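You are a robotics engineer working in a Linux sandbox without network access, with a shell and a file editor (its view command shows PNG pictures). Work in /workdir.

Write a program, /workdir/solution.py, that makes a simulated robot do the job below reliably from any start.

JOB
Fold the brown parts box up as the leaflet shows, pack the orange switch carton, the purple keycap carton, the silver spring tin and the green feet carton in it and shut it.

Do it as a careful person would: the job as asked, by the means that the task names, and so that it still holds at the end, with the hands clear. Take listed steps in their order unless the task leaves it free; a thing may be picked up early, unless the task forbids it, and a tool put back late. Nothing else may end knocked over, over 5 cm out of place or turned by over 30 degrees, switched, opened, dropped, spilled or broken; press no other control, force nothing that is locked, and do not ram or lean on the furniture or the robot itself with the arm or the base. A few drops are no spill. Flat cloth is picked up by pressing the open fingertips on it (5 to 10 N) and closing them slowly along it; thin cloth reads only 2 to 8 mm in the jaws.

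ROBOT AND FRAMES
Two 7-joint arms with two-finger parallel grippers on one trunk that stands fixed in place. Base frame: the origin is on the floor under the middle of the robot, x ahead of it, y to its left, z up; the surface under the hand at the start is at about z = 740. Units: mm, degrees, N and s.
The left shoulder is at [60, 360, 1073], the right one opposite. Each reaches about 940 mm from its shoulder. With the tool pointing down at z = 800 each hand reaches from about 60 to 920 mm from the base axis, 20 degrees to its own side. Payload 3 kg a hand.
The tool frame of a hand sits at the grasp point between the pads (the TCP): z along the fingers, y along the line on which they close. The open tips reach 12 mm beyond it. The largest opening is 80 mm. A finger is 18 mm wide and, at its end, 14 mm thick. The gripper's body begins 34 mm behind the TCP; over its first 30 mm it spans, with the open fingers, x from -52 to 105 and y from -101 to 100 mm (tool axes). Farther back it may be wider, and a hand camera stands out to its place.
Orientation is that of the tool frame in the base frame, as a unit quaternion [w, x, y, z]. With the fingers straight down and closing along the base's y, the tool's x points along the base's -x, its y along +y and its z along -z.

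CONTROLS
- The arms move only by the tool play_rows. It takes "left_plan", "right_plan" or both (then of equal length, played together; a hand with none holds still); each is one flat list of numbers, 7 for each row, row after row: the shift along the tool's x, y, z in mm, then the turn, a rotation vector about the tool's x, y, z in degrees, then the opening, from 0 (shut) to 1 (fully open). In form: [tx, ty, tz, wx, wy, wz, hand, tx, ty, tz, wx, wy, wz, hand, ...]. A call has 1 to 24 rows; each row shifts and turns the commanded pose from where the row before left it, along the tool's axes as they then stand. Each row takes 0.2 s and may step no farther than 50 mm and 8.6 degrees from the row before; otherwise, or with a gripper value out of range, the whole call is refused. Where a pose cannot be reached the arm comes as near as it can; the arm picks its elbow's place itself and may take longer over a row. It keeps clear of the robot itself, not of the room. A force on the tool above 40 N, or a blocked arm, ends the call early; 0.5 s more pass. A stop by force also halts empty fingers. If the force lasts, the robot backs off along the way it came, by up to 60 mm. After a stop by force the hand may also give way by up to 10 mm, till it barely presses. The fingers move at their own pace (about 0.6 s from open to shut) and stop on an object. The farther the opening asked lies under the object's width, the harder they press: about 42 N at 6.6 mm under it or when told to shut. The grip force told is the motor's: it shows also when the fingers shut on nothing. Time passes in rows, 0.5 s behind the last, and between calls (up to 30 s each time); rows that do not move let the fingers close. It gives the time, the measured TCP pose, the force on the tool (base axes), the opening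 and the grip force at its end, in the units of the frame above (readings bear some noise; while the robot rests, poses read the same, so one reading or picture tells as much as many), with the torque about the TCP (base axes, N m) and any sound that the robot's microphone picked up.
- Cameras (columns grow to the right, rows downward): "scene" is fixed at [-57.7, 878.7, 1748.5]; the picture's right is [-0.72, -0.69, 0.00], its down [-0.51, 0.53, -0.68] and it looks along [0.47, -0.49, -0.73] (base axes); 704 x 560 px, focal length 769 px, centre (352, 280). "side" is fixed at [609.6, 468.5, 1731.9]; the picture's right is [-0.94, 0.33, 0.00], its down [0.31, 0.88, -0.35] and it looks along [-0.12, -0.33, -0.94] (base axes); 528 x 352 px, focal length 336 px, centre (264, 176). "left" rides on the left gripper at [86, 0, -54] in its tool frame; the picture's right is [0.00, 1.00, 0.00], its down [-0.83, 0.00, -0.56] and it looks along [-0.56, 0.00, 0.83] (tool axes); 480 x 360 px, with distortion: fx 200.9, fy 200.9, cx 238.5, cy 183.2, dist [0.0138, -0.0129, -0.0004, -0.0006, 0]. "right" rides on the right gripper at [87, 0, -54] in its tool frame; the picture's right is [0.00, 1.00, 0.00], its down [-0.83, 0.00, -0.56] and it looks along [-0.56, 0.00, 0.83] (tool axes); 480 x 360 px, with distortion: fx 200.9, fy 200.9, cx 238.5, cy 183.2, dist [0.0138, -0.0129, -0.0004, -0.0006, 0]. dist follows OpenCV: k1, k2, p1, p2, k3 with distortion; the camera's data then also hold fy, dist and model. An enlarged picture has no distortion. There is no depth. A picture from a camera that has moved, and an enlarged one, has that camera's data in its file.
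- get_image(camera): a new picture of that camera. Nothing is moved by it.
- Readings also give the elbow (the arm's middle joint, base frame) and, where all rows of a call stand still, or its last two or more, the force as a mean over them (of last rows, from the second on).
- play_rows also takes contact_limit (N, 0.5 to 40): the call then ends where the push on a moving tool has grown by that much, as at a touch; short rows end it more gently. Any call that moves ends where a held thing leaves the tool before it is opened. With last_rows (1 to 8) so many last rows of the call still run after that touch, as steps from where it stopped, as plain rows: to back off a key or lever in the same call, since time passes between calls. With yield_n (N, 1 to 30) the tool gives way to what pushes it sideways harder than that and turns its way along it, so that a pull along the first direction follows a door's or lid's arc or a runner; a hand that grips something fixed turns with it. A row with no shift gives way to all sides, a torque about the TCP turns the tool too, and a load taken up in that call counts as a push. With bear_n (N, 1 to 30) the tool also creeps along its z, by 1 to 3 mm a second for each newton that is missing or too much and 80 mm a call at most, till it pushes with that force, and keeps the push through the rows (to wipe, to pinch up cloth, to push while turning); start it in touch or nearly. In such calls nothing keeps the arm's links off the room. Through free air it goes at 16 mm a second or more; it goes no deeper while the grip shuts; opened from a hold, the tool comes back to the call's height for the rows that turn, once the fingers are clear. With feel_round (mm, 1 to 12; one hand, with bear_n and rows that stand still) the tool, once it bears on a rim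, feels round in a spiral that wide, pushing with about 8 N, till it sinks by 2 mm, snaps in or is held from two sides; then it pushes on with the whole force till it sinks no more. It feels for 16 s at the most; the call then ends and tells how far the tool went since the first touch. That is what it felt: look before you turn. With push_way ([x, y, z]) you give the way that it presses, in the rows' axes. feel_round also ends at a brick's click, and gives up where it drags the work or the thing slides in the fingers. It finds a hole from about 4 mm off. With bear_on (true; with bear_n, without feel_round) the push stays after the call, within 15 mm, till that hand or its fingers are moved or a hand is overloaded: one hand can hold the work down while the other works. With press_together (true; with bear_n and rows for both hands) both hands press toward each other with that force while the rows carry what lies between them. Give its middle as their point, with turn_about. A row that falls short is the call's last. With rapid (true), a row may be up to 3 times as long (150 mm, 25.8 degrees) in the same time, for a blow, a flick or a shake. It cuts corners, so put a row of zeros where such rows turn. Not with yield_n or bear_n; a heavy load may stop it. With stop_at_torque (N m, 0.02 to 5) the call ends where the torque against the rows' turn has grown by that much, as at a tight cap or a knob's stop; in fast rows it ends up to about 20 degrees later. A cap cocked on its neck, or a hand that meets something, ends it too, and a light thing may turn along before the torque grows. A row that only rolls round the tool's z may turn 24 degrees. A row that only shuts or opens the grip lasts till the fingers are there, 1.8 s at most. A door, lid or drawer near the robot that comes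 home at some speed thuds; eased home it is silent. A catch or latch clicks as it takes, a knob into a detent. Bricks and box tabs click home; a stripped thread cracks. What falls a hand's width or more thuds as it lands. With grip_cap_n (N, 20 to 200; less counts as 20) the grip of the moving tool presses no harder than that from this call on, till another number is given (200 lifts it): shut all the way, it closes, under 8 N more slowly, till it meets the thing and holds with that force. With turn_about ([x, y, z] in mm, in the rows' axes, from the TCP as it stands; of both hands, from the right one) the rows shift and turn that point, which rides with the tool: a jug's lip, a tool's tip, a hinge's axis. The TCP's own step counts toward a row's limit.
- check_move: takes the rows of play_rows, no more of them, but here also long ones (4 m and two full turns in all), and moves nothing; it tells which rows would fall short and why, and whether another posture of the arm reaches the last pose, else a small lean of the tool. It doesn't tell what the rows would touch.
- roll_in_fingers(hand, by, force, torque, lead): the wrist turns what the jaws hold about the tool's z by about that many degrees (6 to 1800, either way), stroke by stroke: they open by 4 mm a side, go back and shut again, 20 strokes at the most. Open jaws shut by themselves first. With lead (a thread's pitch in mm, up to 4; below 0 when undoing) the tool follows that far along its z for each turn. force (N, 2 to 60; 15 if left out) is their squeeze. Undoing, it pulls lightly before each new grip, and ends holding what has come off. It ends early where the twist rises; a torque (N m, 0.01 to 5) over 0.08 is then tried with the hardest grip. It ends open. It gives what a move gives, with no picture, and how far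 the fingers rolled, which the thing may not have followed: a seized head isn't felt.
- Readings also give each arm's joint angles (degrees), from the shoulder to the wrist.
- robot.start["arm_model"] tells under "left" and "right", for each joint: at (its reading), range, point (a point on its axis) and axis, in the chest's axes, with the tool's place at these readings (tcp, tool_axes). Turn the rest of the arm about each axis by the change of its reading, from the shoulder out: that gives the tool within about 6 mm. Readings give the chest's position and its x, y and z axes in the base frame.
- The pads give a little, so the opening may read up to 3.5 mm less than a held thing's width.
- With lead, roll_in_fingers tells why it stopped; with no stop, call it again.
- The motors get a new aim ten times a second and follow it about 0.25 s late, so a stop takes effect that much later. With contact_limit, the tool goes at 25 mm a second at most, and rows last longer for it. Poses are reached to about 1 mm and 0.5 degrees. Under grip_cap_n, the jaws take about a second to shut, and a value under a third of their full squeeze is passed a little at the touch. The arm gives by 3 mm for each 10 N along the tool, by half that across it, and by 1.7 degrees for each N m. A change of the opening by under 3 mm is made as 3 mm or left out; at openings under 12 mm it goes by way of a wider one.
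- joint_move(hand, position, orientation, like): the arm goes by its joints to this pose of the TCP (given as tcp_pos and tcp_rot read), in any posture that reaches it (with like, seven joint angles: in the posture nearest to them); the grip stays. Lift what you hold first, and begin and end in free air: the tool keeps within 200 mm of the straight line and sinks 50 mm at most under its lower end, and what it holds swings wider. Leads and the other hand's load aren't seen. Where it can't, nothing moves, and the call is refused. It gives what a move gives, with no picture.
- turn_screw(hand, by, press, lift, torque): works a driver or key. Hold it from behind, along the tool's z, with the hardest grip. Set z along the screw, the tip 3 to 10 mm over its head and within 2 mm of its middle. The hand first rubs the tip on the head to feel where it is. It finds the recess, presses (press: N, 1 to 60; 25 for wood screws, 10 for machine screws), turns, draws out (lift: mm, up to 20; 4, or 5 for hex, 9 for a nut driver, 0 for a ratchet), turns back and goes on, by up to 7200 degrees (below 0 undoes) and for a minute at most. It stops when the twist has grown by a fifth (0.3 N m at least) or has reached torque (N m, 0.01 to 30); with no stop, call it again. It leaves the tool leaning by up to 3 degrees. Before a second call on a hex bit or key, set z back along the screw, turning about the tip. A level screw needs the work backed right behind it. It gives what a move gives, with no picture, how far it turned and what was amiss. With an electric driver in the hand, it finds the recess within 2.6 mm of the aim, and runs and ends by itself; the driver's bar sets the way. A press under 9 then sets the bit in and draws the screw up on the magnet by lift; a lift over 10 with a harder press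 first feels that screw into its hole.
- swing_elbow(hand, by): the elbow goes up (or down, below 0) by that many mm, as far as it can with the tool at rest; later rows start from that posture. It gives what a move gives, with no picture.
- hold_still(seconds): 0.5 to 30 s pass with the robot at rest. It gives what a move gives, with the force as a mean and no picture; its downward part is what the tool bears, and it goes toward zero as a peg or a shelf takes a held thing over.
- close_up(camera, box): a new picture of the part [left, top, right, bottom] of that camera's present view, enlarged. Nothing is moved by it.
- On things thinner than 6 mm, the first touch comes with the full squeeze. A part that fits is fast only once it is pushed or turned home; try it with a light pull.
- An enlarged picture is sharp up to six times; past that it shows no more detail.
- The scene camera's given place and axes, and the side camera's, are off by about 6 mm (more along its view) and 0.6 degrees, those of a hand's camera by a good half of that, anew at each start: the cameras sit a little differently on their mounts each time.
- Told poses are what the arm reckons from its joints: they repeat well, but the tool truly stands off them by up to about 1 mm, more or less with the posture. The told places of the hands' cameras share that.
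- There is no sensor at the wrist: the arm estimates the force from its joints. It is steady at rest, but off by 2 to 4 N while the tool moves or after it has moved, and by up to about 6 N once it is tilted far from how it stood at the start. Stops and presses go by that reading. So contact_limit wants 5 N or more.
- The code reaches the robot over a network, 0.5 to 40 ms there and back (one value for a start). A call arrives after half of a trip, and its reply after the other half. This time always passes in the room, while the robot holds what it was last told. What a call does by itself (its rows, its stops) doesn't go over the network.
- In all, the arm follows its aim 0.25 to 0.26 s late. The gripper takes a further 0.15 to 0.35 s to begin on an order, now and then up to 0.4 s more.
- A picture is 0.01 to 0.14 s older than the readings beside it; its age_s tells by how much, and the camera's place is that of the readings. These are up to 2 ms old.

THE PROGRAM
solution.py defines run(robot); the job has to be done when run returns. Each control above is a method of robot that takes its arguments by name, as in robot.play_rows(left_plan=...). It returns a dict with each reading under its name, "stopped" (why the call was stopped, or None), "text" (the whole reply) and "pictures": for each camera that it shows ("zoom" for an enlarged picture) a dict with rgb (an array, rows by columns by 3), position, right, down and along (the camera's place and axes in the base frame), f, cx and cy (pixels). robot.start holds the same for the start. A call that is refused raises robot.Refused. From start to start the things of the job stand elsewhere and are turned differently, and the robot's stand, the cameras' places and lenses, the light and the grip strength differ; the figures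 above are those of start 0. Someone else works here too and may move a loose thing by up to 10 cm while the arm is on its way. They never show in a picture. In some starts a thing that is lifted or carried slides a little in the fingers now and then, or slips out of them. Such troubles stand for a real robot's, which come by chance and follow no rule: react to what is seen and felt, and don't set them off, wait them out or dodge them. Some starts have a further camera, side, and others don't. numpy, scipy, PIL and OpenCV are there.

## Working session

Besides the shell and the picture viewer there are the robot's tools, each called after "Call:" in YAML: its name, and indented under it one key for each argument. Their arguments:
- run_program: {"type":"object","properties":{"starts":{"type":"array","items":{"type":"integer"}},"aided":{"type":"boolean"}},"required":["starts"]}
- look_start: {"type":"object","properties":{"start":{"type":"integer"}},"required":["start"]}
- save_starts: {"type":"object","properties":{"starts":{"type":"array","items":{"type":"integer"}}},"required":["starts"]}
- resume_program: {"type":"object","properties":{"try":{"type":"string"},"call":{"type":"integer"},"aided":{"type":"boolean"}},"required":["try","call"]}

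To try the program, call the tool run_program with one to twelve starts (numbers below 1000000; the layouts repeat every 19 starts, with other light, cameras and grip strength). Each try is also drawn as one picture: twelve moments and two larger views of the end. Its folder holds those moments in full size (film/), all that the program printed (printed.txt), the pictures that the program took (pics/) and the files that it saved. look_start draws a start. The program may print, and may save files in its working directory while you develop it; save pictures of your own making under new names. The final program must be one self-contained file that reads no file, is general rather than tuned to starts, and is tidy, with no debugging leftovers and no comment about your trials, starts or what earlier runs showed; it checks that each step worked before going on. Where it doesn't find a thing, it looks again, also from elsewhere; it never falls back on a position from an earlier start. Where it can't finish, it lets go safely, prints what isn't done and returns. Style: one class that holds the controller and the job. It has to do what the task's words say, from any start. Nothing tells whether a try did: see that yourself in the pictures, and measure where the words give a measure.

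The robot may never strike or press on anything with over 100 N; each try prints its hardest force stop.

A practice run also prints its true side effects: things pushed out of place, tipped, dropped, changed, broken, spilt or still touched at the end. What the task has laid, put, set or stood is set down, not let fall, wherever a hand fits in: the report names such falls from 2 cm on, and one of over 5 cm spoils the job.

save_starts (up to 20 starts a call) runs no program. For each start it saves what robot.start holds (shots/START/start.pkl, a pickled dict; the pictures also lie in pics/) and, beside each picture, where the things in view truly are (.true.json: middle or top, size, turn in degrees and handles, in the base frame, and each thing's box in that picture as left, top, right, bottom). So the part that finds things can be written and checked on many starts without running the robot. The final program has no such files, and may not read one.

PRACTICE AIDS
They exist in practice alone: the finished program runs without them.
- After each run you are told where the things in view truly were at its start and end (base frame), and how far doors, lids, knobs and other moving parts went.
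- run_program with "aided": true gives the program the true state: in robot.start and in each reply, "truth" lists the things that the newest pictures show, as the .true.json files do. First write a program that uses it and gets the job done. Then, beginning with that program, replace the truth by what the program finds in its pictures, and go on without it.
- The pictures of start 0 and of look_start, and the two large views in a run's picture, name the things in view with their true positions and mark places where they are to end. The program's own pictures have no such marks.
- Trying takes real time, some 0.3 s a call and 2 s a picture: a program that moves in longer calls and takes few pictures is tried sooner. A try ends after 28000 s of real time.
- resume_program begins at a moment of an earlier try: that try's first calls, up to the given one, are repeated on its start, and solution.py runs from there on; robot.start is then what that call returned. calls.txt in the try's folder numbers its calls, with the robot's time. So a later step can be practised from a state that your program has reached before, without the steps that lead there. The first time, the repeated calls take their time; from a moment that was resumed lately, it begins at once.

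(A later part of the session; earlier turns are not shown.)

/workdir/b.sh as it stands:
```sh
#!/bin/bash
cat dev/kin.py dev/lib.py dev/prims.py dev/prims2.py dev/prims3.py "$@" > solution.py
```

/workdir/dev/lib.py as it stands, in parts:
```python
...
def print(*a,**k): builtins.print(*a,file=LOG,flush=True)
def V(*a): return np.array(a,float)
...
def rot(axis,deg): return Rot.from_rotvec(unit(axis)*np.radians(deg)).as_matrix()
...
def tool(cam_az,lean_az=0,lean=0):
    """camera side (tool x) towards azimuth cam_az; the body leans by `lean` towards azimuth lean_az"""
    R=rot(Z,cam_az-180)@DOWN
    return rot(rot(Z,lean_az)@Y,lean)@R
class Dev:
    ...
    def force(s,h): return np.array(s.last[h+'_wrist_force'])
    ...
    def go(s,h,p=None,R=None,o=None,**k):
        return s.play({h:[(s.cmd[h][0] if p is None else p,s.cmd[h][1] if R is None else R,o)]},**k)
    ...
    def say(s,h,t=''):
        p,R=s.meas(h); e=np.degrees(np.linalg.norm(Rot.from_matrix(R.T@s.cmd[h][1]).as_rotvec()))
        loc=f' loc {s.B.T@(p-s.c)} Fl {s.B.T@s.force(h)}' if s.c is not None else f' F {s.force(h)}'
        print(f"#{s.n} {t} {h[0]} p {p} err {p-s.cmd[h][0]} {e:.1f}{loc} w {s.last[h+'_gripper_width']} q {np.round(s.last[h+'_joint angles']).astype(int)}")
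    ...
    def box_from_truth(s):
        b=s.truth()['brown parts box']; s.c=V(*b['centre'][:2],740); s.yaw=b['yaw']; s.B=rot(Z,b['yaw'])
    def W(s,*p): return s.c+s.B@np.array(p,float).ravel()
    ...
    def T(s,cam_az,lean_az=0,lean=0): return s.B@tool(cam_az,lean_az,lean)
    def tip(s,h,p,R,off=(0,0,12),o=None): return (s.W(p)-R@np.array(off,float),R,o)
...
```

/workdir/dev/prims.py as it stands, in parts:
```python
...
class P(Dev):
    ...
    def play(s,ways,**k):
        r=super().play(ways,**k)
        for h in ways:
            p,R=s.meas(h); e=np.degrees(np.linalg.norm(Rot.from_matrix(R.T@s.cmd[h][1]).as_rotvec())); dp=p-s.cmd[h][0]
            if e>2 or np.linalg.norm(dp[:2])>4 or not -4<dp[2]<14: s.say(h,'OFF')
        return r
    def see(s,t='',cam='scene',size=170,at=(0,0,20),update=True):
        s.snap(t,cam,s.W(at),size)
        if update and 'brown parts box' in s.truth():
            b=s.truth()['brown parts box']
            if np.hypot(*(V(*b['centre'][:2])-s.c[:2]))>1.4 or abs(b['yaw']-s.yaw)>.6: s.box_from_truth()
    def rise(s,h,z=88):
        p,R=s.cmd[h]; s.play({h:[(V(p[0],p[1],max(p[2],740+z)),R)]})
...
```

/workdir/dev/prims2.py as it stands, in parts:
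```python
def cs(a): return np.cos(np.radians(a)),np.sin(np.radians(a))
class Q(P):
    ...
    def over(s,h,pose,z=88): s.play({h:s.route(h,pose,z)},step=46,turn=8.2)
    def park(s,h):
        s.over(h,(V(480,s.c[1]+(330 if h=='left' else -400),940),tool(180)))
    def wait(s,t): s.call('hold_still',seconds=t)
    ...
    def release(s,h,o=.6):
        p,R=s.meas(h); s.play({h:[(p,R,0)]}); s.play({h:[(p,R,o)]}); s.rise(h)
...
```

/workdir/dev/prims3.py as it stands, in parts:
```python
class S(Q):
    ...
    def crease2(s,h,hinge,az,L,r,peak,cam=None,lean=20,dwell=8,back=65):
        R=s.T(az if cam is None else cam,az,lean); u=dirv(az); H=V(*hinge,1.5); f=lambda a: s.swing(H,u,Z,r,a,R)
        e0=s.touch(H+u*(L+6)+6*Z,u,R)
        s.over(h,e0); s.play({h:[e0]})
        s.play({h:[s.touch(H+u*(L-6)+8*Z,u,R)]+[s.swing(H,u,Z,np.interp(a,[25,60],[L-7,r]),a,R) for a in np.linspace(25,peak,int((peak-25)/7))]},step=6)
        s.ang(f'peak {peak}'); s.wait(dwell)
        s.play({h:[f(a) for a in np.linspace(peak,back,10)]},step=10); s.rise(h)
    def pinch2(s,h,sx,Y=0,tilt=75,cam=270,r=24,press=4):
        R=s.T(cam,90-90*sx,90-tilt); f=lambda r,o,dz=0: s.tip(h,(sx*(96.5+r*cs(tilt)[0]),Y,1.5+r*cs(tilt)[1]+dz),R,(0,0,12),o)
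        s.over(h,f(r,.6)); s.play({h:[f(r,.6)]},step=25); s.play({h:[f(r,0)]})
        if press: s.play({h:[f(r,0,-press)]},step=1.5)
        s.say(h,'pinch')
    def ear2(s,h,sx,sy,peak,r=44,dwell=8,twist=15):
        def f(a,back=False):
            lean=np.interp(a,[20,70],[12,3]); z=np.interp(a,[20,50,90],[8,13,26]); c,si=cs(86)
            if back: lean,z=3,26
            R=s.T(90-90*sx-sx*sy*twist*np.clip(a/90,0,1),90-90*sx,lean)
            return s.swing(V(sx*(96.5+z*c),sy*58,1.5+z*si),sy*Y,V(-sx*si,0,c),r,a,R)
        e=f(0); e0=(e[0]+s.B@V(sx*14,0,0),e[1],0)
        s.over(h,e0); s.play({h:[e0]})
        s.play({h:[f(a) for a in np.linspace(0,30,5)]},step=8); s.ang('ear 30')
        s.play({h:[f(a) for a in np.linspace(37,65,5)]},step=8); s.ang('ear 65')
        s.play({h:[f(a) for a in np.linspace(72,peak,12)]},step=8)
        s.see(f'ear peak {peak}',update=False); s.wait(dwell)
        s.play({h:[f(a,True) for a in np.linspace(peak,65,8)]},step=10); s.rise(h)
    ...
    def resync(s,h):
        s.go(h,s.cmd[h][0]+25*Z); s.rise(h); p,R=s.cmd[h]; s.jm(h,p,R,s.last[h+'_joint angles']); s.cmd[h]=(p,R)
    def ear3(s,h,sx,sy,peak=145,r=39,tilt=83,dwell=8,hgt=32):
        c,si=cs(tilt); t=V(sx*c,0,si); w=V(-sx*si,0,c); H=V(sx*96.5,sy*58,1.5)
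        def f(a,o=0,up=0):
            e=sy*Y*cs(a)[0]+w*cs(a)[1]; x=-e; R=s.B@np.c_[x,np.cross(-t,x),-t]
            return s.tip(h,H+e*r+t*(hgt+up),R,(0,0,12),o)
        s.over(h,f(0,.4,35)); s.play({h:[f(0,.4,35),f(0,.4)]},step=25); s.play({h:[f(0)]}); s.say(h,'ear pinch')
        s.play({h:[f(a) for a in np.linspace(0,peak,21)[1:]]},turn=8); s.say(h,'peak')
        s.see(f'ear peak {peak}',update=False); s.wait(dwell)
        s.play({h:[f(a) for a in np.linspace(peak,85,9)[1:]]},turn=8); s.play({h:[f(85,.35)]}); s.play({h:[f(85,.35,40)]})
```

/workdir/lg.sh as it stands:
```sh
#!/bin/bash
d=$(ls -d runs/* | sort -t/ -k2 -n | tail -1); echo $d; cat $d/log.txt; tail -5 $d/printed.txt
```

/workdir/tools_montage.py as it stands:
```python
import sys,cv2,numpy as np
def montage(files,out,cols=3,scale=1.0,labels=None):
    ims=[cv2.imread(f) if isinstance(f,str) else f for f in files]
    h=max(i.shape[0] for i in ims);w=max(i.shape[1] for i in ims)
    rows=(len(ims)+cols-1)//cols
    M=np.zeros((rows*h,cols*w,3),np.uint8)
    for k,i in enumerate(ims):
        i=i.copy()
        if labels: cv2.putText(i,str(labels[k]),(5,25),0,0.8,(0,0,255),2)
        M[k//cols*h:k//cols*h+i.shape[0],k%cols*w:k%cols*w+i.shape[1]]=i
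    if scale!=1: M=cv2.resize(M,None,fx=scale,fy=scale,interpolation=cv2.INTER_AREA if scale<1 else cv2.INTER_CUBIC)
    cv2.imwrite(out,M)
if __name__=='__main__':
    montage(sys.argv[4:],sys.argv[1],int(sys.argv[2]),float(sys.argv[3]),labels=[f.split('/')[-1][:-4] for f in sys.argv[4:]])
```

```bash
cd /workdir; ./lg.sh | cut -c1-150; ls runs/028_start4/pics | grep zoom.png | tr '\n' ' '
```

```text
runs/028_start4
#1 OFF l p [491.6 272.4 772.9] err [-1.7 -1.  -8.7] 0.3 loc [-73.4  -1.4  32.9] Fl [ 1.9 -2.6 -0.9] w 48.4 q [ -14   23   24  146   30   12 -111]
#2 OFF l p [491.5 272.  819.2] err [-1.8 -1.4 -8.8] 0.3 loc [-73.   -1.5  79.2] Fl [ 2.9 -2.  -1.6] w 48.4 q [ -15   14   25  148   30   19 -109]
#11 hold r p [362.1 127.  756.7] err [0.3 0.2 7.2] 0.1 loc [  72.  -130.9   16.7] Fl [ 3.8 -3.7 19.7] w 48.0 q [ 44  36  10 125 -31   8  22]
#14 ear pinch l p [590.5 302.1 785.2] err [0.5 1.2 0. ] 0.3 loc [-103.1   97.5   45.2] Fl [-1.   0.7 -0.2] w 2.3 q [ -9  29  14 130   1  22   2]
#15 OFF l p [523.2 281.4 789.7] err [4.1 2.7 1.8] 1.0 loc [-82.4  30.2  49.7] Fl [-3.4  7.7 -0.1] w 2.3 q [ -40   30   40  141  -38   19 -111]
#15 peak l p [523.2 281.4 789.7] err [4.1 2.7 1.8] 1.0 loc [-82.4  30.2  49.7] Fl [-3.4  7.7 -0.1] w 2.3 q [ -40   30   40  141  -38   19 -111]
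#17 ear peak 145 ANG [495.0, 202.0, 744.0] -90.0 2 bw=-0 fw=2 iw=-0 lbe=144 lfe=-1 llw=0 ls=84 rfe=-4 rs=67 wt=0
#22 lbe ANG [496.0, 201.0, 742.0] -91.0 0 bw=-0 fw=-0 iw=-0 lbe=85 llw=0 ls=81 lid=0 rfe=-4 rs=67 wt=0
#25 ear pinch l p [400.3 304.4 785.4] err [-0.5 -0.1  0.2] 0.2 loc [-101.7  -97.5   45.4] Fl [ 0.3 -1.7 -0.8] w 2.3 q [ -49   19   42  161  -44    8 -
#26 peak l p [471.1 281.  788.2] err [-0.2 -0.1  0.3] 0.3 loc [-79.6 -26.3  48.2] Fl [ 1.8 -4.2 -2.5] w 2.3 q [-13  18  21 152   5  11 -34]
#27 ear peak 145 ANG [496.0, 201.0, 742.0] -91.0 0 bw=-0 fw=-0 iw=-0 lbe=85 lfe=145 llw=0 ls=83 rfe=-4 rs=67 wt=0
#32 lfe ANG [497.0, 201.0, 742.0] -91.0 0 bw=-0 fw=-0 iw=-0 lbe=85 lfe=85 ls=81 rbe=-1 rfe=-4 rs=67 wt=0
#37 hold l p [366.1 275.  756.5] err [ 0.1 -0.4  7. ] 0.3 loc [ -71.7 -131.2   16.5] Fl [ 2.6 -4.3 23.5] w 48.4 q [ -37   33   55  164   54  -22 -104]
#40 ear pinch r p [591.3  96.9 784.6] err [ 0.1 -0.6 -0.6] 0.4 loc [102.4  97.1  44.6] Fl [-0.6  0.2  1. ] w 2.3 q [27 49 14 93 -9 36 44]
#41 peak r p [521.8 120.1 787.3] err [ 1.1 -0.8 -0.6] 0.6 loc [80.4 27.2 47.3] Fl [ 1.9  3.6 -0.8] w 2.3 q [  9  52  39 100 -43  38 -74]
#42 ear peak 145 ANG [496.0, 200.0, 742.0] -91.0 0 bw=-0 fw=0 iw=-0 lfe=85 ls=81 rbe=145 rfe=-1 rlw=0 rs=83 wt=0
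#47 rbe ANG [496.0, 200.0, 742.0] -91.0 0 bw=-0 fw=-0 iw=-0 lbe=85 lfe=85 ls=81 rbe=85 rlw=0 rs=80 wt=0
   SHORT right row 12 (row 12: the arm would meet the other arm; short by 8.0 mm and 5.0 degrees)
    r=super().play(ways,**k)
  File "solution.py", line 100, in play
    if 'out of reach' in key: print('   SHORT',key[:5],r[key]); raise RuntimeError('short')
                                                                ^^^^^^^^^^^^^^^^^^^^^^^^^^^
RuntimeError: short
076_zoom.png 096_zoom.png 102_zoom.png 108_zoom.png 114_zoom.png 126_zoom.png 132_zoom.png 
```

```bash
cd /workdir
cat > dev/e16.py <<'E'
def run(robot):
    d=S(robot); d.box_from_truth(); L=49.5
    d.resync('left'); d.resync('right'); d.park('left'); d.pinch2('right',1,tilt=80,press=3)
    d.ear3('left',-1,-1); d.see('lfe'); d.ear3('left',-1,1); d.see('lbe')
    d.release('right'); d.park('right'); d.pinch2('left',-1,tilt=80,press=3)
    d.ear3('right',1,1); d.see('rbe'); d.ear3('right',1,-1); d.see('rfe')
    d.release('left'); d.park('left'); d.park('right'); d.see('end')
E
python3 - <<'E'
s=open('dev/prims3.py').read()
s=s.replace("s.say(h,'ear pinch')","pass").replace("; s.say(h,'peak')","").replace("s.see(f'ear peak {peak}',update=False); s.wait(dwell)","s.wait(dwell)")
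s=s.replace("s.go(h,s.cmd[h][0]+25*Z); s.rise(h); p,R=s.cmd[h];","Dev.play(s,{h:[(s.cmd[h][0]+(0,0,max(25,828-s.cmd[h][0][2])),s.cmd[h][1])]}); p,R=s.cmd[h];")
open('dev/prims3.py','w').write(s)
E
./b.sh dev/e16.py; python3 dry.py 491 197 -90 | cut -c1-100 | grep -B0 -A1 dry
```

```text
   dry #13 ['left'] gap 10 bodyz 68 ik 0
#18 lfe ANG None None None 
   dry #22 ['left'] gap 10 bodyz 68 ik 0
#27 lbe ANG None None None 
   dry #39 ['right'] gap 10 bodyz 68 ik 0
#44 rbe ANG None None None 
   dry #48 ['right'] gap 10 bodyz 68 ik 0
#53 rfe ANG None None None 
```

Call:
resume_program:
  try: "024_start4"
  call: 54
  aided: true

```text
start 4: the program ran to its end; ended at 242 s after 60 calls; force stops 0; side effects: none; picture: runs/029_start4/film.png
truly, at the start (base frame, mm): brown parts box middle [554.0, 134.0, 741.0], turned -78.0 degrees; orange switch carton middle [437.0, -211.0, 754.0], turned 50.0 degrees; brown parts box inside top [556.0, 134.0, 743.0], turned -78.0 degrees; purple keycap carton middle [558.0, -193.0, 753.0], turned 43.0 degrees; silver spring tin middle [490.0, -266.0, 753.0], turned 47.0 degrees; green feet carton middle [505.0, -137.0, 753.0], turned 53.0 degrees; teal t-shirt middle [529.0, -536.0, 786.0], its own corners (two of the hem, then the upper outer ends) [[627.0, -579.0, 742.0], [595.0, -560.0, 741.0], [626.0, -496.0, 770.0], [625.0, -510.0, 744.0]], the middle of its top edge [470.0, -515.0, 819.0], 12% lying open; brown parts box left back ear middle [614.0, 270.0, 741.0], turned to 0.0 degrees (shut 90.0, open 0.0); brown parts box left lid wing middle [699.0, 276.0, 741.0], turned to 0.0 degrees (shut 90.0, open 0.0); brown parts box back wall middle [639.0, 151.0, 741.0], turned to -0.0 degrees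 (shut 90.0, open 0.0); brown parts box lid middle [718.0, 167.0, 741.0], turned to -0.0 degrees (shut 90.0, open 0.0); blue order tray middle [496.0, -204.0, 746.0], turned 47.0 degrees; brown parts box left side middle [530.0, 253.0, 741.0], turned to 0.0 degrees (shut 90.0, open 0.0); brown parts box lid flap middle [793.0, 183.0, 741.0], turned to 0.0 degrees (shut 90.0, open 0.0); brown parts box right lid wing middle [743.0, 60.0, 741.0], turned to 0.0 degrees (shut 90.0, open 0.0); brown parts box right back ear middle [663.0, 33.0, 741.0], turned to 0.0 degrees (shut 90.0, open 0.0)
truly, at the end (base frame, mm): brown parts box middle [494.0, 199.0, 741.0], turned -90.0 degrees; orange switch carton middle [437.0, -211.0, 754.0], turned 50.0 degrees; brown parts box inside top [496.0, 199.0, 743.0], turned -90.0 degrees; purple keycap carton middle [558.0, -193.0, 753.0], turned 43.0 degrees; silver spring tin middle [490.0, -266.0, 753.0], turned 47.0 degrees; green feet carton middle [505.0, -137.0, 753.0], turned 53.0 degrees; blue order tray middle [496.0, -204.0, 746.0], turned 47.0 degrees; brown parts box left side middle [494.0, 300.0, 766.0], turned to 79.9 degrees (shut 90.0, open 0.0); yellow duster middle [643.0, 707.0, 767.0], its own corners [[660.0, 665.0, 745.0], [758.0, 703.0, 745.0], [683.0, 642.0, 745.0], [529.0, 713.0, 741.0]], 25% lying open; brown parts box left front ear middle [433.0, 271.0, 771.0], turned to 84.8 degrees (shut 90.0, open 0.0); brown parts box left back ear middle [555.0, 273.0, 770.0], turned to 85.0 degrees (shut 90.0, open 0.0); blue cloth basket middle [680.0, 710.0, 757.0], turned -90.0 degrees; brown parts box right side middle [494.0, 99.0, 766.0], turned to 80.8 degrees (shut 90.0, open 0.0); brown parts box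 left lid wing middle [664.0, 309.0, 742.0], turned to 0.2 degrees (shut 90.0, open 0.0); teal t-shirt middle [529.0, -536.0, 786.0], its own corners (two of the hem, then the upper outer ends) [[627.0, -579.0, 742.0], [595.0, -560.0, 741.0], [626.0, -496.0, 770.0], [625.0, -510.0, 744.0]], the middle of its top edge [470.0, -515.0, 819.0], 12% lying open; brown parts box right back ear middle [555.0, 126.0, 770.0], turned to 85.1 degrees (shut 90.0, open 0.0)
truly, parts that move: brown parts box left back ear turns from 90 (shut) to 0 (open) degrees: 0 at the start, -0.9 to 145.1 on the way, 85 at the end; brown parts box left lid wing turns from 90 (shut) to 0 (open) degrees: 0 at the start, 0 to 0.2 on the way, 0.2 at the end; brown parts box back wall turns from 90 (shut) to 0 (open) degrees: -0 at the start, -0.1 to 0.1 on the way, 0 at the end; brown parts box lid turns from 90 (shut) to 0 (open) degrees: -0 at the start, -0 to -0 on the way, 0 at the end; brown parts box left side turns from 90 (shut) to 0 (open) degrees: 0 at the start, 0 to 83.8 on the way, 79.9 at the end; brown parts box lid flap turns from 90 (shut) to 0 (open) degrees: 0 at the start, 0 to 0 on the way, -0 at the end; brown parts box right lid wing turns from 90 (shut) to 0 (open) degrees: 0 at the start, 0 to 0.5 on the way, 0.4 at the end; brown parts box right back ear turns from 90 (shut) to 0 (open) degrees: 0 at the start, -1.1 to 145.1 on the way, 85.1 at the end
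```

```bash
cd /workdir; ./lg.sh | cut -c1-150; ls runs/029_start4/pics | grep zoom.png | tr '\n' ' '; tail -1 runs/029_start4/calls.txt
```

```text
runs/029_start4
#9 pinch r p [493.4  96.2 776.3] err [ 0.4 -0.   2.3] 0.2 loc [102.8   0.4  36.3] Fl [-0.9 -2.7  6.8] w 2.7 q [ 31  40  14 113  -4  22  45]
#19 lfe ANG [493.0, 199.0, 741.0] -90.0 0 bw=0 fw=0 iw=-0 lbe=-1 lfe=85 ls=81 lid=-0 rbe=-1 rfe=-1 rlw=0 rs=80 wt=-0
#28 lbe ANG [493.0, 199.0, 741.0] -90.0 0 bw=0 fw=0 lbe=85 lfe=85 llw=0 ls=81 lid=-0 rbe=-1 rfe=-1 rlw=0 rs=80 wt=-0
#36 pinch l p [492.9 301.4 777. ] err [-0.1 -0.4  3. ] 0.3 loc [-102.4   -0.1   37. ] Fl [-0.2 -4.4  7. ] w 2.7 q [ 24  21 -12 144  49  19 -35]
#45 rbe ANG [494.0, 198.0, 741.0] -90.0 0 bw=0 fw=0 lbe=85 lfe=85 llw=0 ls=80 lid=-0 rbe=85 rfe=-1 rlw=0 rs=80 wt=-0
#54 rfe ANG [494.0, 199.0, 741.0] -90.0 0 bw=0 fw=0 iw=-0 lbe=85 lfe=85 llw=0 ls=80 lid=-0 rbe=85 rfe=85 rs=81 wt=-0
#60 end ANG [494.0, 199.0, 741.0] -90.0 0 fw=0 lbe=85 lfe=85 llw=0 ls=80 rbe=85 rfe=85 rs=81
076_zoom.png 099_zoom.png 110_zoom.png 130_zoom.png 141_zoom.png 147_zoom.png 114 241.8 s close_up
```

View /workdir/runs/029_start4/pics/147_zoom.png

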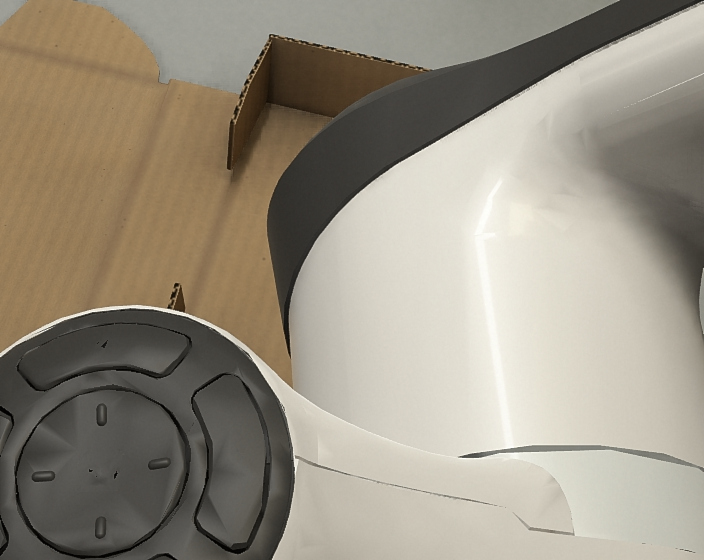

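```bash
cd /workdir
cat >> dev/prims3.py <<'E'
    def grip_side(s,h,sx,Y=0,lean=0,tilt=88,cam=270,r=26,press=0):
        R=s.B@rot(V(0,1,0),sx*(90-tilt))@tool(cam,90,lean); f=lambda r,o,dz=0: s.tip(h,(sx*(96.5+r*cs(tilt)[0]),Y,1.5+r*cs(tilt)[1]+dz),R,(0,0,12),o)
        s.over(h,f(r,.6)); s.play({h:[f(r,.6)]},step=25); s.play({h:[f(r,0)]})
        if press: s.play({h:[f(r,0,-press)]},step=1.5)
    def pitch(s,h,Yh,deg,dwell=8,dz=0):
        p,R=s.cmd[h]; H=s.W(0,Yh,1.5); ax=s.B@X
        f=lambda a: (H+rot(ax,a)@(p-H)+dz*Z*min(1,abs(a)/15),rot(ax,a)@R,0)
        s.play({h:[f(a) for a in np.linspace(0,deg,13)[1:]]},step=20); s.say(h,'pitched'); s.see('pitched',update=False,size=220); s.wait(dwell)
        s.play({h:[f(a) for a in np.linspace(deg,0,13)[1:]]},step=20)
    def park(s,h):
        s.over(h,(V(400,s.c[1]+(400 if h=='left' else -400),940),tool(180)))
E
cat > dev/e18.py <<'E'
def run(robot):
    d=S(robot); d.box_from_truth(); d.park('left')
    d.grip_side('right',1,0,20,cam=270); d.pitch('right',-61.5,60); d.see('back')
E
./b.sh dev/e18.py; python3 dry.py 491 197 -90 | cut -c1-100 | grep -B0 -A1 dry
```

```text
(no output)
```

Call:
resume_program:
  try: "029_start4"
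  call: 114
  aided: true

```text
start 4: the program ran to its end; ended at 262 s after 10 calls; force stops 0; side effects: parts box right side is still touched; picture: runs/030_start4/film.png
truly, at the start (base frame, mm): brown parts box middle [554.0, 134.0, 741.0], turned -78.0 degrees; orange switch carton middle [437.0, -211.0, 754.0], turned 50.0 degrees; brown parts box inside top [556.0, 134.0, 743.0], turned -78.0 degrees; purple keycap carton middle [558.0, -193.0, 753.0], turned 43.0 degrees; silver spring tin middle [490.0, -266.0, 753.0], turned 47.0 degrees; green feet carton middle [505.0, -137.0, 753.0], turned 53.0 degrees; teal t-shirt middle [529.0, -536.0, 786.0], its own corners (two of the hem, then the upper outer ends) [[627.0, -579.0, 742.0], [595.0, -560.0, 741.0], [626.0, -496.0, 770.0], [625.0, -510.0, 744.0]], the middle of its top edge [470.0, -515.0, 819.0], 12% lying open; brown parts box left back ear middle [614.0, 270.0, 741.0], turned to 0.0 degrees (shut 90.0, open 0.0); brown parts box left lid wing middle [699.0, 276.0, 741.0], turned to 0.0 degrees (shut 90.0, open 0.0); brown parts box back wall middle [639.0, 151.0, 741.0], turned to -0.0 degrees (shut 90.0, open 0.0); brown parts box lid middle [718.0, 167.0, 741.0], turned to -0.0 degrees (shut 90.0, open 0.0); blue order tray middle [496.0, -204.0, 746.0], turned 47.0 degrees; brown parts box left side middle [530.0, 253.0, 741.0], turned to 0.0 degrees (shut 90.0, open 0.0); brown parts box lid flap middle [793.0, 183.0, 741.0], turned to 0.0 degrees (shut 90.0, open 0.0); brown parts box right lid wing middle [743.0, 60.0, 741.0], turned to 0.0 degrees (shut 90.0, open 0.0); brown parts box right back ear middle [663.0, 33.0, 741.0], turned to 0.0 degrees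 (shut 90.0, open 0.0)
truly, at the end (base frame, mm): brown parts box middle [494.0, 199.0, 742.0], turned -90.0 degrees; brown parts box inside top [496.0, 199.0, 744.0], turned -90.0 degrees; purple keycap carton middle [558.0, -193.0, 753.0], turned 43.0 degrees; green feet carton middle [505.0, -137.0, 753.0], turned 53.0 degrees; brown parts box right side middle [494.0, 102.0, 767.0], turned to 88.0 degrees (shut 90.0, open 0.0); brown parts box right back ear middle [555.0, 129.0, 767.0], turned to 85.1 degrees (shut 90.0, open 0.0); brown parts box right front ear middle [434.0, 131.0, 769.0], turned to 85.2 degrees (shut 90.0, open 0.0); brown parts box front wall middle [412.0, 199.0, 756.0], turned to 30.8 degrees (shut 90.0, open 0.0); brown parts box back wall middle [581.0, 199.0, 741.0], turned to 0.9 degrees (shut 90.0, open 0.0); brown parts box wall top middle [388.0, 200.0, 771.0], turned to 1.3 degrees (shut 90.0, open 0.0); brown parts box inner wall middle [365.0, 200.0, 786.0], turned to 0.7 degrees (shut 90.0, open 0.0); brown parts box right lid wing middle [664.0, 89.0, 742.0], turned to 0.4 degrees (shut 90.0, open 0.0); brown parts box left back ear middle [556.0, 273.0, 770.0], turned to 85.0 degrees (shut 90.0, open 0.0); brown parts box left front ear middle [434.0, 272.0, 773.0], turned to 84.3 degrees (shut 90.0, open 0.0); brown parts box lid middle [662.0, 199.0, 742.0], turned to 0.0 degrees (shut 90.0, open 0.0); brown parts box left side middle [495.0, 300.0, 767.0], turned to 79.8 degrees (shut 90.0, open 0.0)
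truly, parts that move: brown parts box left back ear turns from 90 (shut) to 0 (open) degrees: 0 at the start, -0.9 to 145.1 on the way, 85 at the end; brown parts box left lid wing turns from 90 (shut) to 0 (open) degrees: 0 at the start, 0 to 0.2 on the way, 0.2 at the end; brown parts box back wall turns from 90 (shut) to 0 (open) degrees: -0 at the start, -0.9 to 0.9 on the way, 0.9 at the end; brown parts box lid turns from 90 (shut) to 0 (open) degrees: -0 at the start, -0 to -0 on the way, 0 at the end; brown parts box left side turns from 90 (shut) to 0 (open) degrees: 0 at the start, 0 to 83.8 on the way, 79.8 at the end; brown parts box lid flap turns from 90 (shut) to 0 (open) degrees: 0 at the start, 0 to 0 on the way, 0 at the end; brown parts box right lid wing turns from 90 (shut) to 0 (open) degrees: 0 at the start, 0 to 0.5 on the way, 0.4 at the end; brown parts box right back ear turns from 90 (shut) to 0 (open) degrees: 0 at the start, -1.1 to 145.1 on the way, 85.1 at the end
```

```bash
cd /workdir; ./lg.sh | cut -c1-150; d=$(ls -d runs/*|tail -1); ls $d/pics | grep zoom.png | tr '\n' ' '; tail -1 $d/calls.txt; python3 tools_montage.py tmp/m.png 2 0.8 $(ls $d/pics/*zoom.png | tail -2)
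```

```text
runs/030_start4
#5 pitched r p [432.8 100.1 817.1] err [-0.2 -1.1  0.2] 0.4 loc [ 98.9 -61.2  77.1] Fl [-0.9 -0.4  3.4] w 2.7 q [ 99  41 -48 126 -56   6 118]
#7 pitched ANG [462.0, 198.0, 795.0] -91.0 58 bw=-1 fw=57 iw=1 lbe=85 lfe=84 rbe=85 rfe=86 rlw=0 rs=87 wt=1
#10 back ANG [494.0, 199.0, 742.0] -90.0 1 bw=1 fw=31 iw=1 lbe=85 lfe=84 rbe=85 rfe=85 rlw=0 rs=88 wt=1
148_zoom.png 156_zoom.png 159_zoom.png 124 262.0 s close_up
```

View /workdir/tmp/m.png

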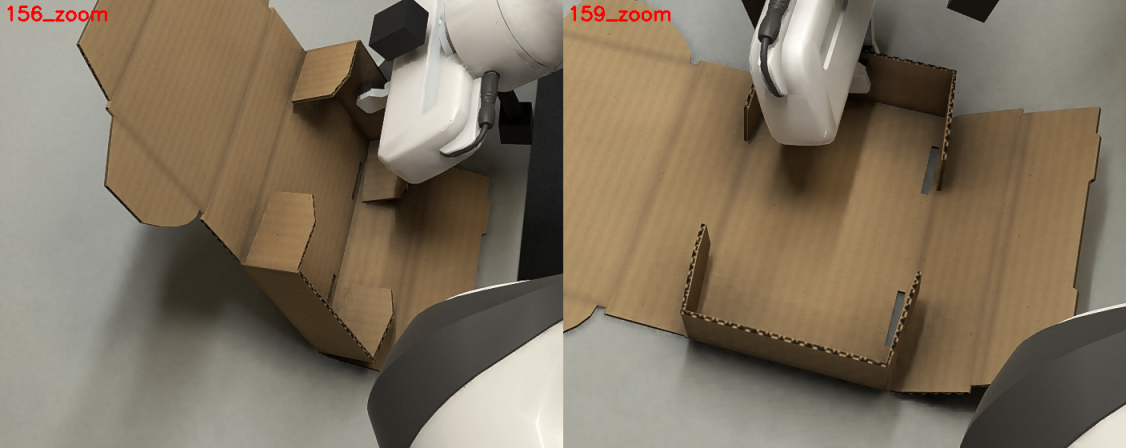

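```bash
cd /workdir
cat >> dev/prims3.py <<'E'
    def strad(s,h,X0,cam,Yi,z,w,lean):
        """inner pad's bottom edge at (Yi,z), opening w"""
        R=s.T(cam,270,lean); sg=np.sign((s.B.T@R)[1,1]); return s.tip(h,(X0,Yi,z),R,(0,sg*w/2,12),w/80)
E
cat > dev/e19.py <<'E'
def run(robot):
    d=S(robot); d.box_from_truth(); h='left'; f=lambda *a: d.strad(h,-45,180,*a); w=44
    d.over(h,f(-178,36,w,20)); d.play({h:[f(-178,36,w,20)]})
    for pts in ([(-157,36,w,20),(-134,57,w,20)],[(-113,66,w,20),(-95,71,w,20)],[(-75,73,w,20),(-58,72,w,20)],[(-42,68,w,20),(-31,61,w,20)],[(-24,52,w,20)],[(-24,44,42,16),(-27,36,38,10)],[(-32,29,33,5),(-38,24,27,0)],[(-45,21,20,0),(-50,19,15,0)]):
        d.play({h:[f(*p) for p in pts]},step=5); d.see(str(pts[-1]),update=False,at=(-20,-60,30),size=130); print('    ',d.B.T@d.force(h),d.last['left_gripper_width'])
    r=d.play({h:[f(-57.5,19,0,0)]*4},say='shut'); d.wait(3); d.see('shut',update=False,at=(-20,-60,30),size=130)
    p,R=d.cmd[h]; d.play({h:[(p,R,.5)]}); d.rise(h); d.park(h); d.see('end',update=False,at=(-20,-60,30),size=130)
E
./b.sh dev/e19.py
```

```text
(no output)
```

Call:
resume_program:
  try: "030_start4"
  call: 124
  aided: true

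```text
start 4: the program crashed; ended at 267 s after 1 calls; force stops 0; side effects: parts box right side is still touched; picture: runs/031_start4/film.png
truly, at the start (base frame, mm): brown parts box middle [554.0, 134.0, 741.0], turned -78.0 degrees; orange switch carton middle [437.0, -211.0, 754.0], turned 50.0 degrees; brown parts box inside top [556.0, 134.0, 743.0], turned -78.0 degrees; purple keycap carton middle [558.0, -193.0, 753.0], turned 43.0 degrees; silver spring tin middle [490.0, -266.0, 753.0], turned 47.0 degrees; green feet carton middle [505.0, -137.0, 753.0], turned 53.0 degrees; teal t-shirt middle [529.0, -536.0, 786.0], its own corners (two of the hem, then the upper outer ends) [[627.0, -579.0, 742.0], [595.0, -560.0, 741.0], [626.0, -496.0, 770.0], [625.0, -510.0, 744.0]], the middle of its top edge [470.0, -515.0, 819.0], 12% lying open; brown parts box left back ear middle [614.0, 270.0, 741.0], turned to 0.0 degrees (shut 90.0, open 0.0); brown parts box left lid wing middle [699.0, 276.0, 741.0], turned to 0.0 degrees (shut 90.0, open 0.0); brown parts box back wall middle [639.0, 151.0, 741.0], turned to -0.0 degrees (shut 90.0, open 0.0); brown parts box lid middle [718.0, 167.0, 741.0], turned to -0.0 degrees (shut 90.0, open 0.0); blue order tray middle [496.0, -204.0, 746.0], turned 47.0 degrees; brown parts box left side middle [530.0, 253.0, 741.0], turned to 0.0 degrees (shut 90.0, open 0.0); brown parts box lid flap middle [793.0, 183.0, 741.0], turned to 0.0 degrees (shut 90.0, open 0.0); brown parts box right lid wing middle [743.0, 60.0, 741.0], turned to 0.0 degrees (shut 90.0, open 0.0); brown parts box right back ear middle [663.0, 33.0, 741.0], turned to 0.0 degrees (shut 90.0, open 0.0)
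truly, at the end (base frame, mm): brown parts box middle [494.0, 199.0, 742.0], turned -90.0 degrees; brown parts box inside top [496.0, 199.0, 743.0], turned -90.0 degrees; brown parts box right side middle [494.0, 101.0, 767.0], turned to 88.0 degrees (shut 90.0, open 0.0); brown parts box right back ear middle [555.0, 129.0, 767.0], turned to 85.1 degrees (shut 90.0, open 0.0); brown parts box right front ear middle [434.0, 131.0, 768.0], turned to 85.2 degrees (shut 90.0, open 0.0); brown parts box front wall middle [411.0, 199.0, 755.0], turned to 30.8 degrees (shut 90.0, open 0.0); brown parts box back wall middle [580.0, 199.0, 741.0], turned to 0.5 degrees (shut 90.0, open 0.0); brown parts box wall top middle [388.0, 199.0, 770.0], turned to 1.3 degrees (shut 90.0, open 0.0); brown parts box inner wall middle [365.0, 199.0, 785.0], turned to 0.7 degrees (shut 90.0, open 0.0); brown parts box right lid wing middle [664.0, 89.0, 742.0], turned to 0.4 degrees (shut 90.0, open 0.0); brown parts box left back ear middle [555.0, 273.0, 770.0], turned to 85.0 degrees (shut 90.0, open 0.0); brown parts box left front ear middle [433.0, 271.0, 772.0], turned to 84.3 degrees (shut 90.0, open 0.0); brown parts box lid middle [661.0, 199.0, 742.0], turned to -0.0 degrees (shut 90.0, open 0.0); brown parts box left side middle [494.0, 300.0, 766.0], turned to 79.8 degrees (shut 90.0, open 0.0); brown parts box lid flap middle [738.0, 199.0, 742.0], turned to 0.0 degrees (shut 90.0, open 0.0); brown parts box left lid wing middle [664.0, 309.0, 742.0], turned to 0.2 degrees (shut 90.0, open 0.0)
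truly, parts that move: brown parts box left back ear turns from 90 (shut) to 0 (open) degrees: 0 at the start, 0 to 85 on the way, 85 at the end; brown parts box left lid wing turns from 90 (shut) to 0 (open) degrees: 0 at the start, 0 to 0.2 on the way, 0.2 at the end; brown parts box back wall turns from 90 (shut) to 0 (open) degrees: -0 at the start, -0.9 to 0.9 on the way, 0.5 at the end; brown parts box lid turns from 90 (shut) to 0 (open) degrees: -0 at the start, -0 to -0 on the way, -0 at the end; brown parts box left side turns from 90 (shut) to 0 (open) degrees: 0 at the start, 0 to 79.9 on the way, 79.8 at the end; brown parts box lid flap turns from 90 (shut) to 0 (open) degrees: 0 at the start, 0 to 0 on the way, 0 at the end; brown parts box right lid wing turns from 90 (shut) to 0 (open) degrees: 0 at the start, 0 to 0.4 on the way, 0.4 at the end; brown parts box right back ear turns from 90 (shut) to 0 (open) degrees: 0 at the start, 0 to 85.1 on the way, 85.1 at the end
Traceback (most recent call last):
  File "solution.py", line 349, in run
    d.over(h,f(-178,36,w,20)); d.play({h:[f(-178,36,w,20)]})
    ~~~~~~^^^^^^^^^^^^^^^^^^^
  File "solution.py", line 230, in over
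    def over(s,h,pose,z=88): s.play({h:s.route(h,pose,z)},step=46,turn=8.2)
                             ~~~~~~^^^^^^^^^^^^^^^^^^^^^^^^^^^^^^^^^^^^^^^^
  File "solution.py", line 160, in play
    r=super().play(ways,**k)
  File "solution.py", line 100, in play
    if 'out of reach' in key: print('   SHORT',key[:5],r[key]); raise RuntimeError('short')
                                                                ^^^^^^^^^^^^^^^^^^^^^^^^^^^
RuntimeError: short
```

```bash
cd /workdir; ./lg.sh | cut -c1-150; d=$(ls -d runs/*|tail -1); tail -1 $d/calls.txt; python3 tools_montage.py tmp/m.png 3 0.6 $(ls $d/pics/*zoom.png | tail -9)
```

```text
runs/031_start4
   SHORT left  row 8 (row 8: joint 4 at its end (1 is at the shoulder); short by 26.0 mm and 6.0 degrees)
    r=super().play(ways,**k)
  File "solution.py", line 100, in play
    if 'out of reach' in key: print('   SHORT',key[:5],r[key]); raise RuntimeError('short')
                                                                ^^^^^^^^^^^^^^^^^^^^^^^^^^^
RuntimeError: short
125 266.7 s play_rows
```

View /workdir/tmp/m.png

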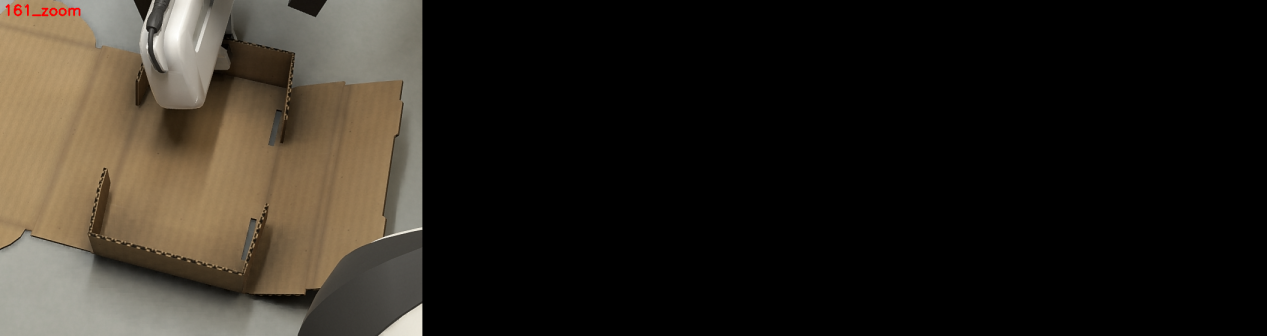

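```bash
cd /workdir
cat > dev/e19.py <<'E'
def run(robot):
    d=S(robot); d.box_from_truth()
    d.grip_side('left',-1,10,30,cam=270); d.pitch('left',-61.5,56); d.see('back')
    h='right'; f=lambda *a: d.strad(h,50,0,*a); w=44
    d.over(h,f(-178,34,w,20)); d.play({h:[f(-178,34,w,20)]})
    for pts in ([(-157,34,w,20),(-134,57,w,20)],[(-113,66,w,20),(-95,71,w,20)],[(-75,73,w,20),(-58,72,w,20)],[(-42,68,w,20),(-31,61,w,20)],[(-24,52,w,20)],[(-24,44,42,16),(-27,36,38,10)],[(-32,29,33,5),(-38,24,27,0)],[(-45,21,20,0),(-50,19,15,0)]):
        d.play({h:[f(*p) for p in pts]},step=5); d.see(str(pts[-1]),update=False,at=(0,-70,30),size=130,cam='side'); print('    ',d.B.T@d.force(h),d.last[h+'_gripper_width'])
    r=d.play({h:[f(-57.5,19,0,0)]*4},say='shut'); d.wait(3); d.see('shut',update=False,at=(0,-70,30),size=130,cam='side')
    p,R=d.cmd[h]; d.play({h:[(p,R,.5)]}); d.rise(h); d.park(h); d.release('left'); d.park('left'); d.see('end',update=False,size=130)
E
./b.sh dev/e19.py;  python3 dry.py 491 197 -90 | cut -c1-100 | grep -B0 -A1 dry
```

```text
(no output)
```

Call:
resume_program:
  try: "029_start4"
  call: 114
  aided: true

```text
start 4: the program crashed; ended at 249 s after 4 calls; force stops 0; side effects: none; picture: runs/032_start4/film.png
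truly, at the start (base frame, mm): brown parts box middle [554.0, 134.0, 741.0], turned -78.0 degrees; orange switch carton middle [437.0, -211.0, 754.0], turned 50.0 degrees; brown parts box inside top [556.0, 134.0, 743.0], turned -78.0 degrees; purple keycap carton middle [558.0, -193.0, 753.0], turned 43.0 degrees; silver spring tin middle [490.0, -266.0, 753.0], turned 47.0 degrees; green feet carton middle [505.0, -137.0, 753.0], turned 53.0 degrees; teal t-shirt middle [529.0, -536.0, 786.0], its own corners (two of the hem, then the upper outer ends) [[627.0, -579.0, 742.0], [595.0, -560.0, 741.0], [626.0, -496.0, 770.0], [625.0, -510.0, 744.0]], the middle of its top edge [470.0, -515.0, 819.0], 12% lying open; brown parts box left back ear middle [614.0, 270.0, 741.0], turned to 0.0 degrees (shut 90.0, open 0.0); brown parts box left lid wing middle [699.0, 276.0, 741.0], turned to 0.0 degrees (shut 90.0, open 0.0); brown parts box back wall middle [639.0, 151.0, 741.0], turned to -0.0 degrees (shut 90.0, open 0.0); brown parts box lid middle [718.0, 167.0, 741.0], turned to -0.0 degrees (shut 90.0, open 0.0); blue order tray middle [496.0, -204.0, 746.0], turned 47.0 degrees; brown parts box left side middle [530.0, 253.0, 741.0], turned to 0.0 degrees (shut 90.0, open 0.0); brown parts box lid flap middle [793.0, 183.0, 741.0], turned to 0.0 degrees (shut 90.0, open 0.0); brown parts box right lid wing middle [743.0, 60.0, 741.0], turned to 0.0 degrees (shut 90.0, open 0.0); brown parts box right back ear middle [663.0, 33.0, 741.0], turned to 0.0 degrees (shut 90.0, open 0.0)
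truly, at the end (base frame, mm): brown parts box middle [477.0, 193.0, 742.0], turned -89.0 degrees; orange switch carton middle [437.0, -211.0, 754.0], turned 50.0 degrees; brown parts box inside top [478.0, 193.0, 743.0], turned -89.0 degrees; purple keycap carton middle [558.0, -193.0, 753.0], turned 43.0 degrees; silver spring tin middle [490.0, -266.0, 753.0], turned 47.0 degrees; green feet carton middle [505.0, -137.0, 753.0], turned 53.0 degrees; brown parts box left side middle [474.0, 293.0, 766.0], turned to 81.5 degrees (shut 90.0, open 0.0); brown parts box left back ear middle [535.0, 267.0, 770.0], turned to 85.0 degrees (shut 90.0, open 0.0); brown parts box left front ear middle [414.0, 263.0, 770.0], turned to 84.8 degrees (shut 90.0, open 0.0); brown parts box back wall middle [563.0, 195.0, 742.0], turned to 0.1 degrees (shut 90.0, open 0.0); brown parts box front wall middle [391.0, 191.0, 742.0], turned to -0.3 degrees (shut 90.0, open 0.0); brown parts box wall top middle [363.0, 190.0, 742.0], turned to 1.1 degrees (shut 90.0, open 0.0); brown parts box left lid wing middle [644.0, 307.0, 742.0], turned to 0.2 degrees (shut 90.0, open 0.0); brown parts box right back ear middle [539.0, 121.0, 770.0], turned to 85.1 degrees (shut 90.0, open 0.0); brown parts box right front ear middle [418.0, 119.0, 771.0], turned to 85.1 degrees (shut 90.0, open 0.0); brown parts box inner wall middle [335.0, 189.0, 742.0], turned to 0.9 degrees (shut 90.0, open 0.0)
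truly, parts that move: brown parts box left back ear turns from 90 (shut) to 0 (open) degrees: 0 at the start, 0 to 85 on the way, 85 at the end; brown parts box left lid wing turns from 90 (shut) to 0 (open) degrees: 0 at the start, 0 to 0.2 on the way, 0.2 at the end; brown parts box back wall turns from 90 (shut) to 0 (open) degrees: -0 at the start, -0 to 0.1 on the way, 0.1 at the end; brown parts box lid turns from 90 (shut) to 0 (open) degrees: -0 at the start, -0 to -0 on the way, -0 at the end; brown parts box left side turns from 90 (shut) to 0 (open) degrees: 0 at the start, 0 to 88 on the way, 81.5 at the end; brown parts box lid flap turns from 90 (shut) to 0 (open) degrees: 0 at the start, 0 to 0 on the way, 0 at the end; brown parts box right lid wing turns from 90 (shut) to 0 (open) degrees: 0 at the start, 0 to 0 on the way, 0 at the end; brown parts box right back ear turns from 90 (shut) to 0 (open) degrees: 0 at the start, 0 to 85.1 on the way, 85.1 at the end
Traceback (most recent call last):
  File "solution.py", line 349, in run
    d.grip_side('left',-1,10,30,cam=270); d.pitch('left',-61.5,56); d.see('back')
                                          ~~~~~~~^^^^^^^^^^^^^^^^^
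  File "solution.py", line 340, in pitch
    s.play({h:[f(a) for a in np.linspace(0,deg,13)[1:]]},step=20); s.say(h,'pitched'); s.see('pitched',update=False,size=220); s.wait(dwell)
    ~~~~~~^^^^^^^^^^^^^^^^^^^^^^^^^^^^^^^^^^^^^^^^^^^^^^^^^^^^^^^
  File "solution.py", line 160, in play
    r=super().play(ways,**k)
  File "solution.py", line 104, in play
    if r['stopped']: raise RuntimeError('stopped')
                     ^^^^^^^^^^^^^^^^^^^^^^^^^^^^^
RuntimeError: stopped
```

```bash
cd /workdir; ./lg.sh | cut -c1-150; d=$(ls -d runs/*|tail -1); tail -1 $d/calls.txt; python3 tools_montage.py tmp/m.png 3 0.7 $(ls $d/pics/*zoom.png | tail -9)
```

```text
runs/032_start4
   STOP stopped in row 7 (left hand): the held thing left the tool; the commanded pose is now the measured one
    r=super().play(ways,**k)
  File "solution.py", line 104, in play
    if r['stopped']: raise RuntimeError('stopped')
                     ^^^^^^^^^^^^^^^^^^^^^^^^^^^^^
RuntimeError: stopped
118 249.3 s play_rows
```

View /workdir/tmp/m.png

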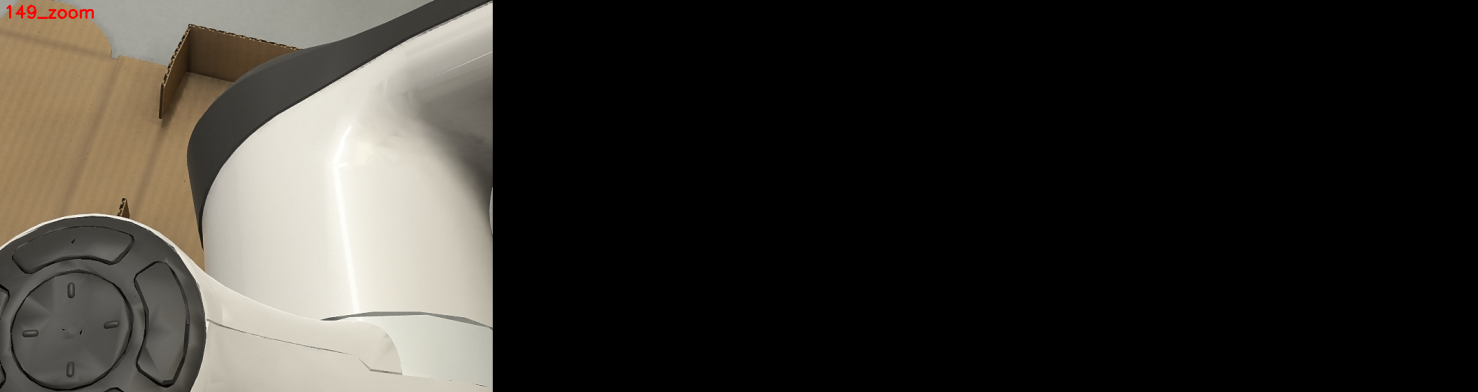

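```bash
cd /workdir; python3 - <<'E'
s=open('dev/e19.py').read()
s=s.replace("""    d.grip_side('left',-1,10,30,cam=270); d.pitch('left',-61.5,56); d.see('back')
""","""    for k in range(3):
        try: d.grip_side('left',-1,10,30,cam=270); d.say('left','grip'); d.pitch('left',-61.5,56); d.see('back'); break
        except RuntimeError: d.say('left','lost'); d.go('left',o=.6); d.resync('left'); d.see('lost')
""")
open('dev/e19.py','w').write(s)
E
./b.sh dev/e19.py
```

```text
(no output)
```

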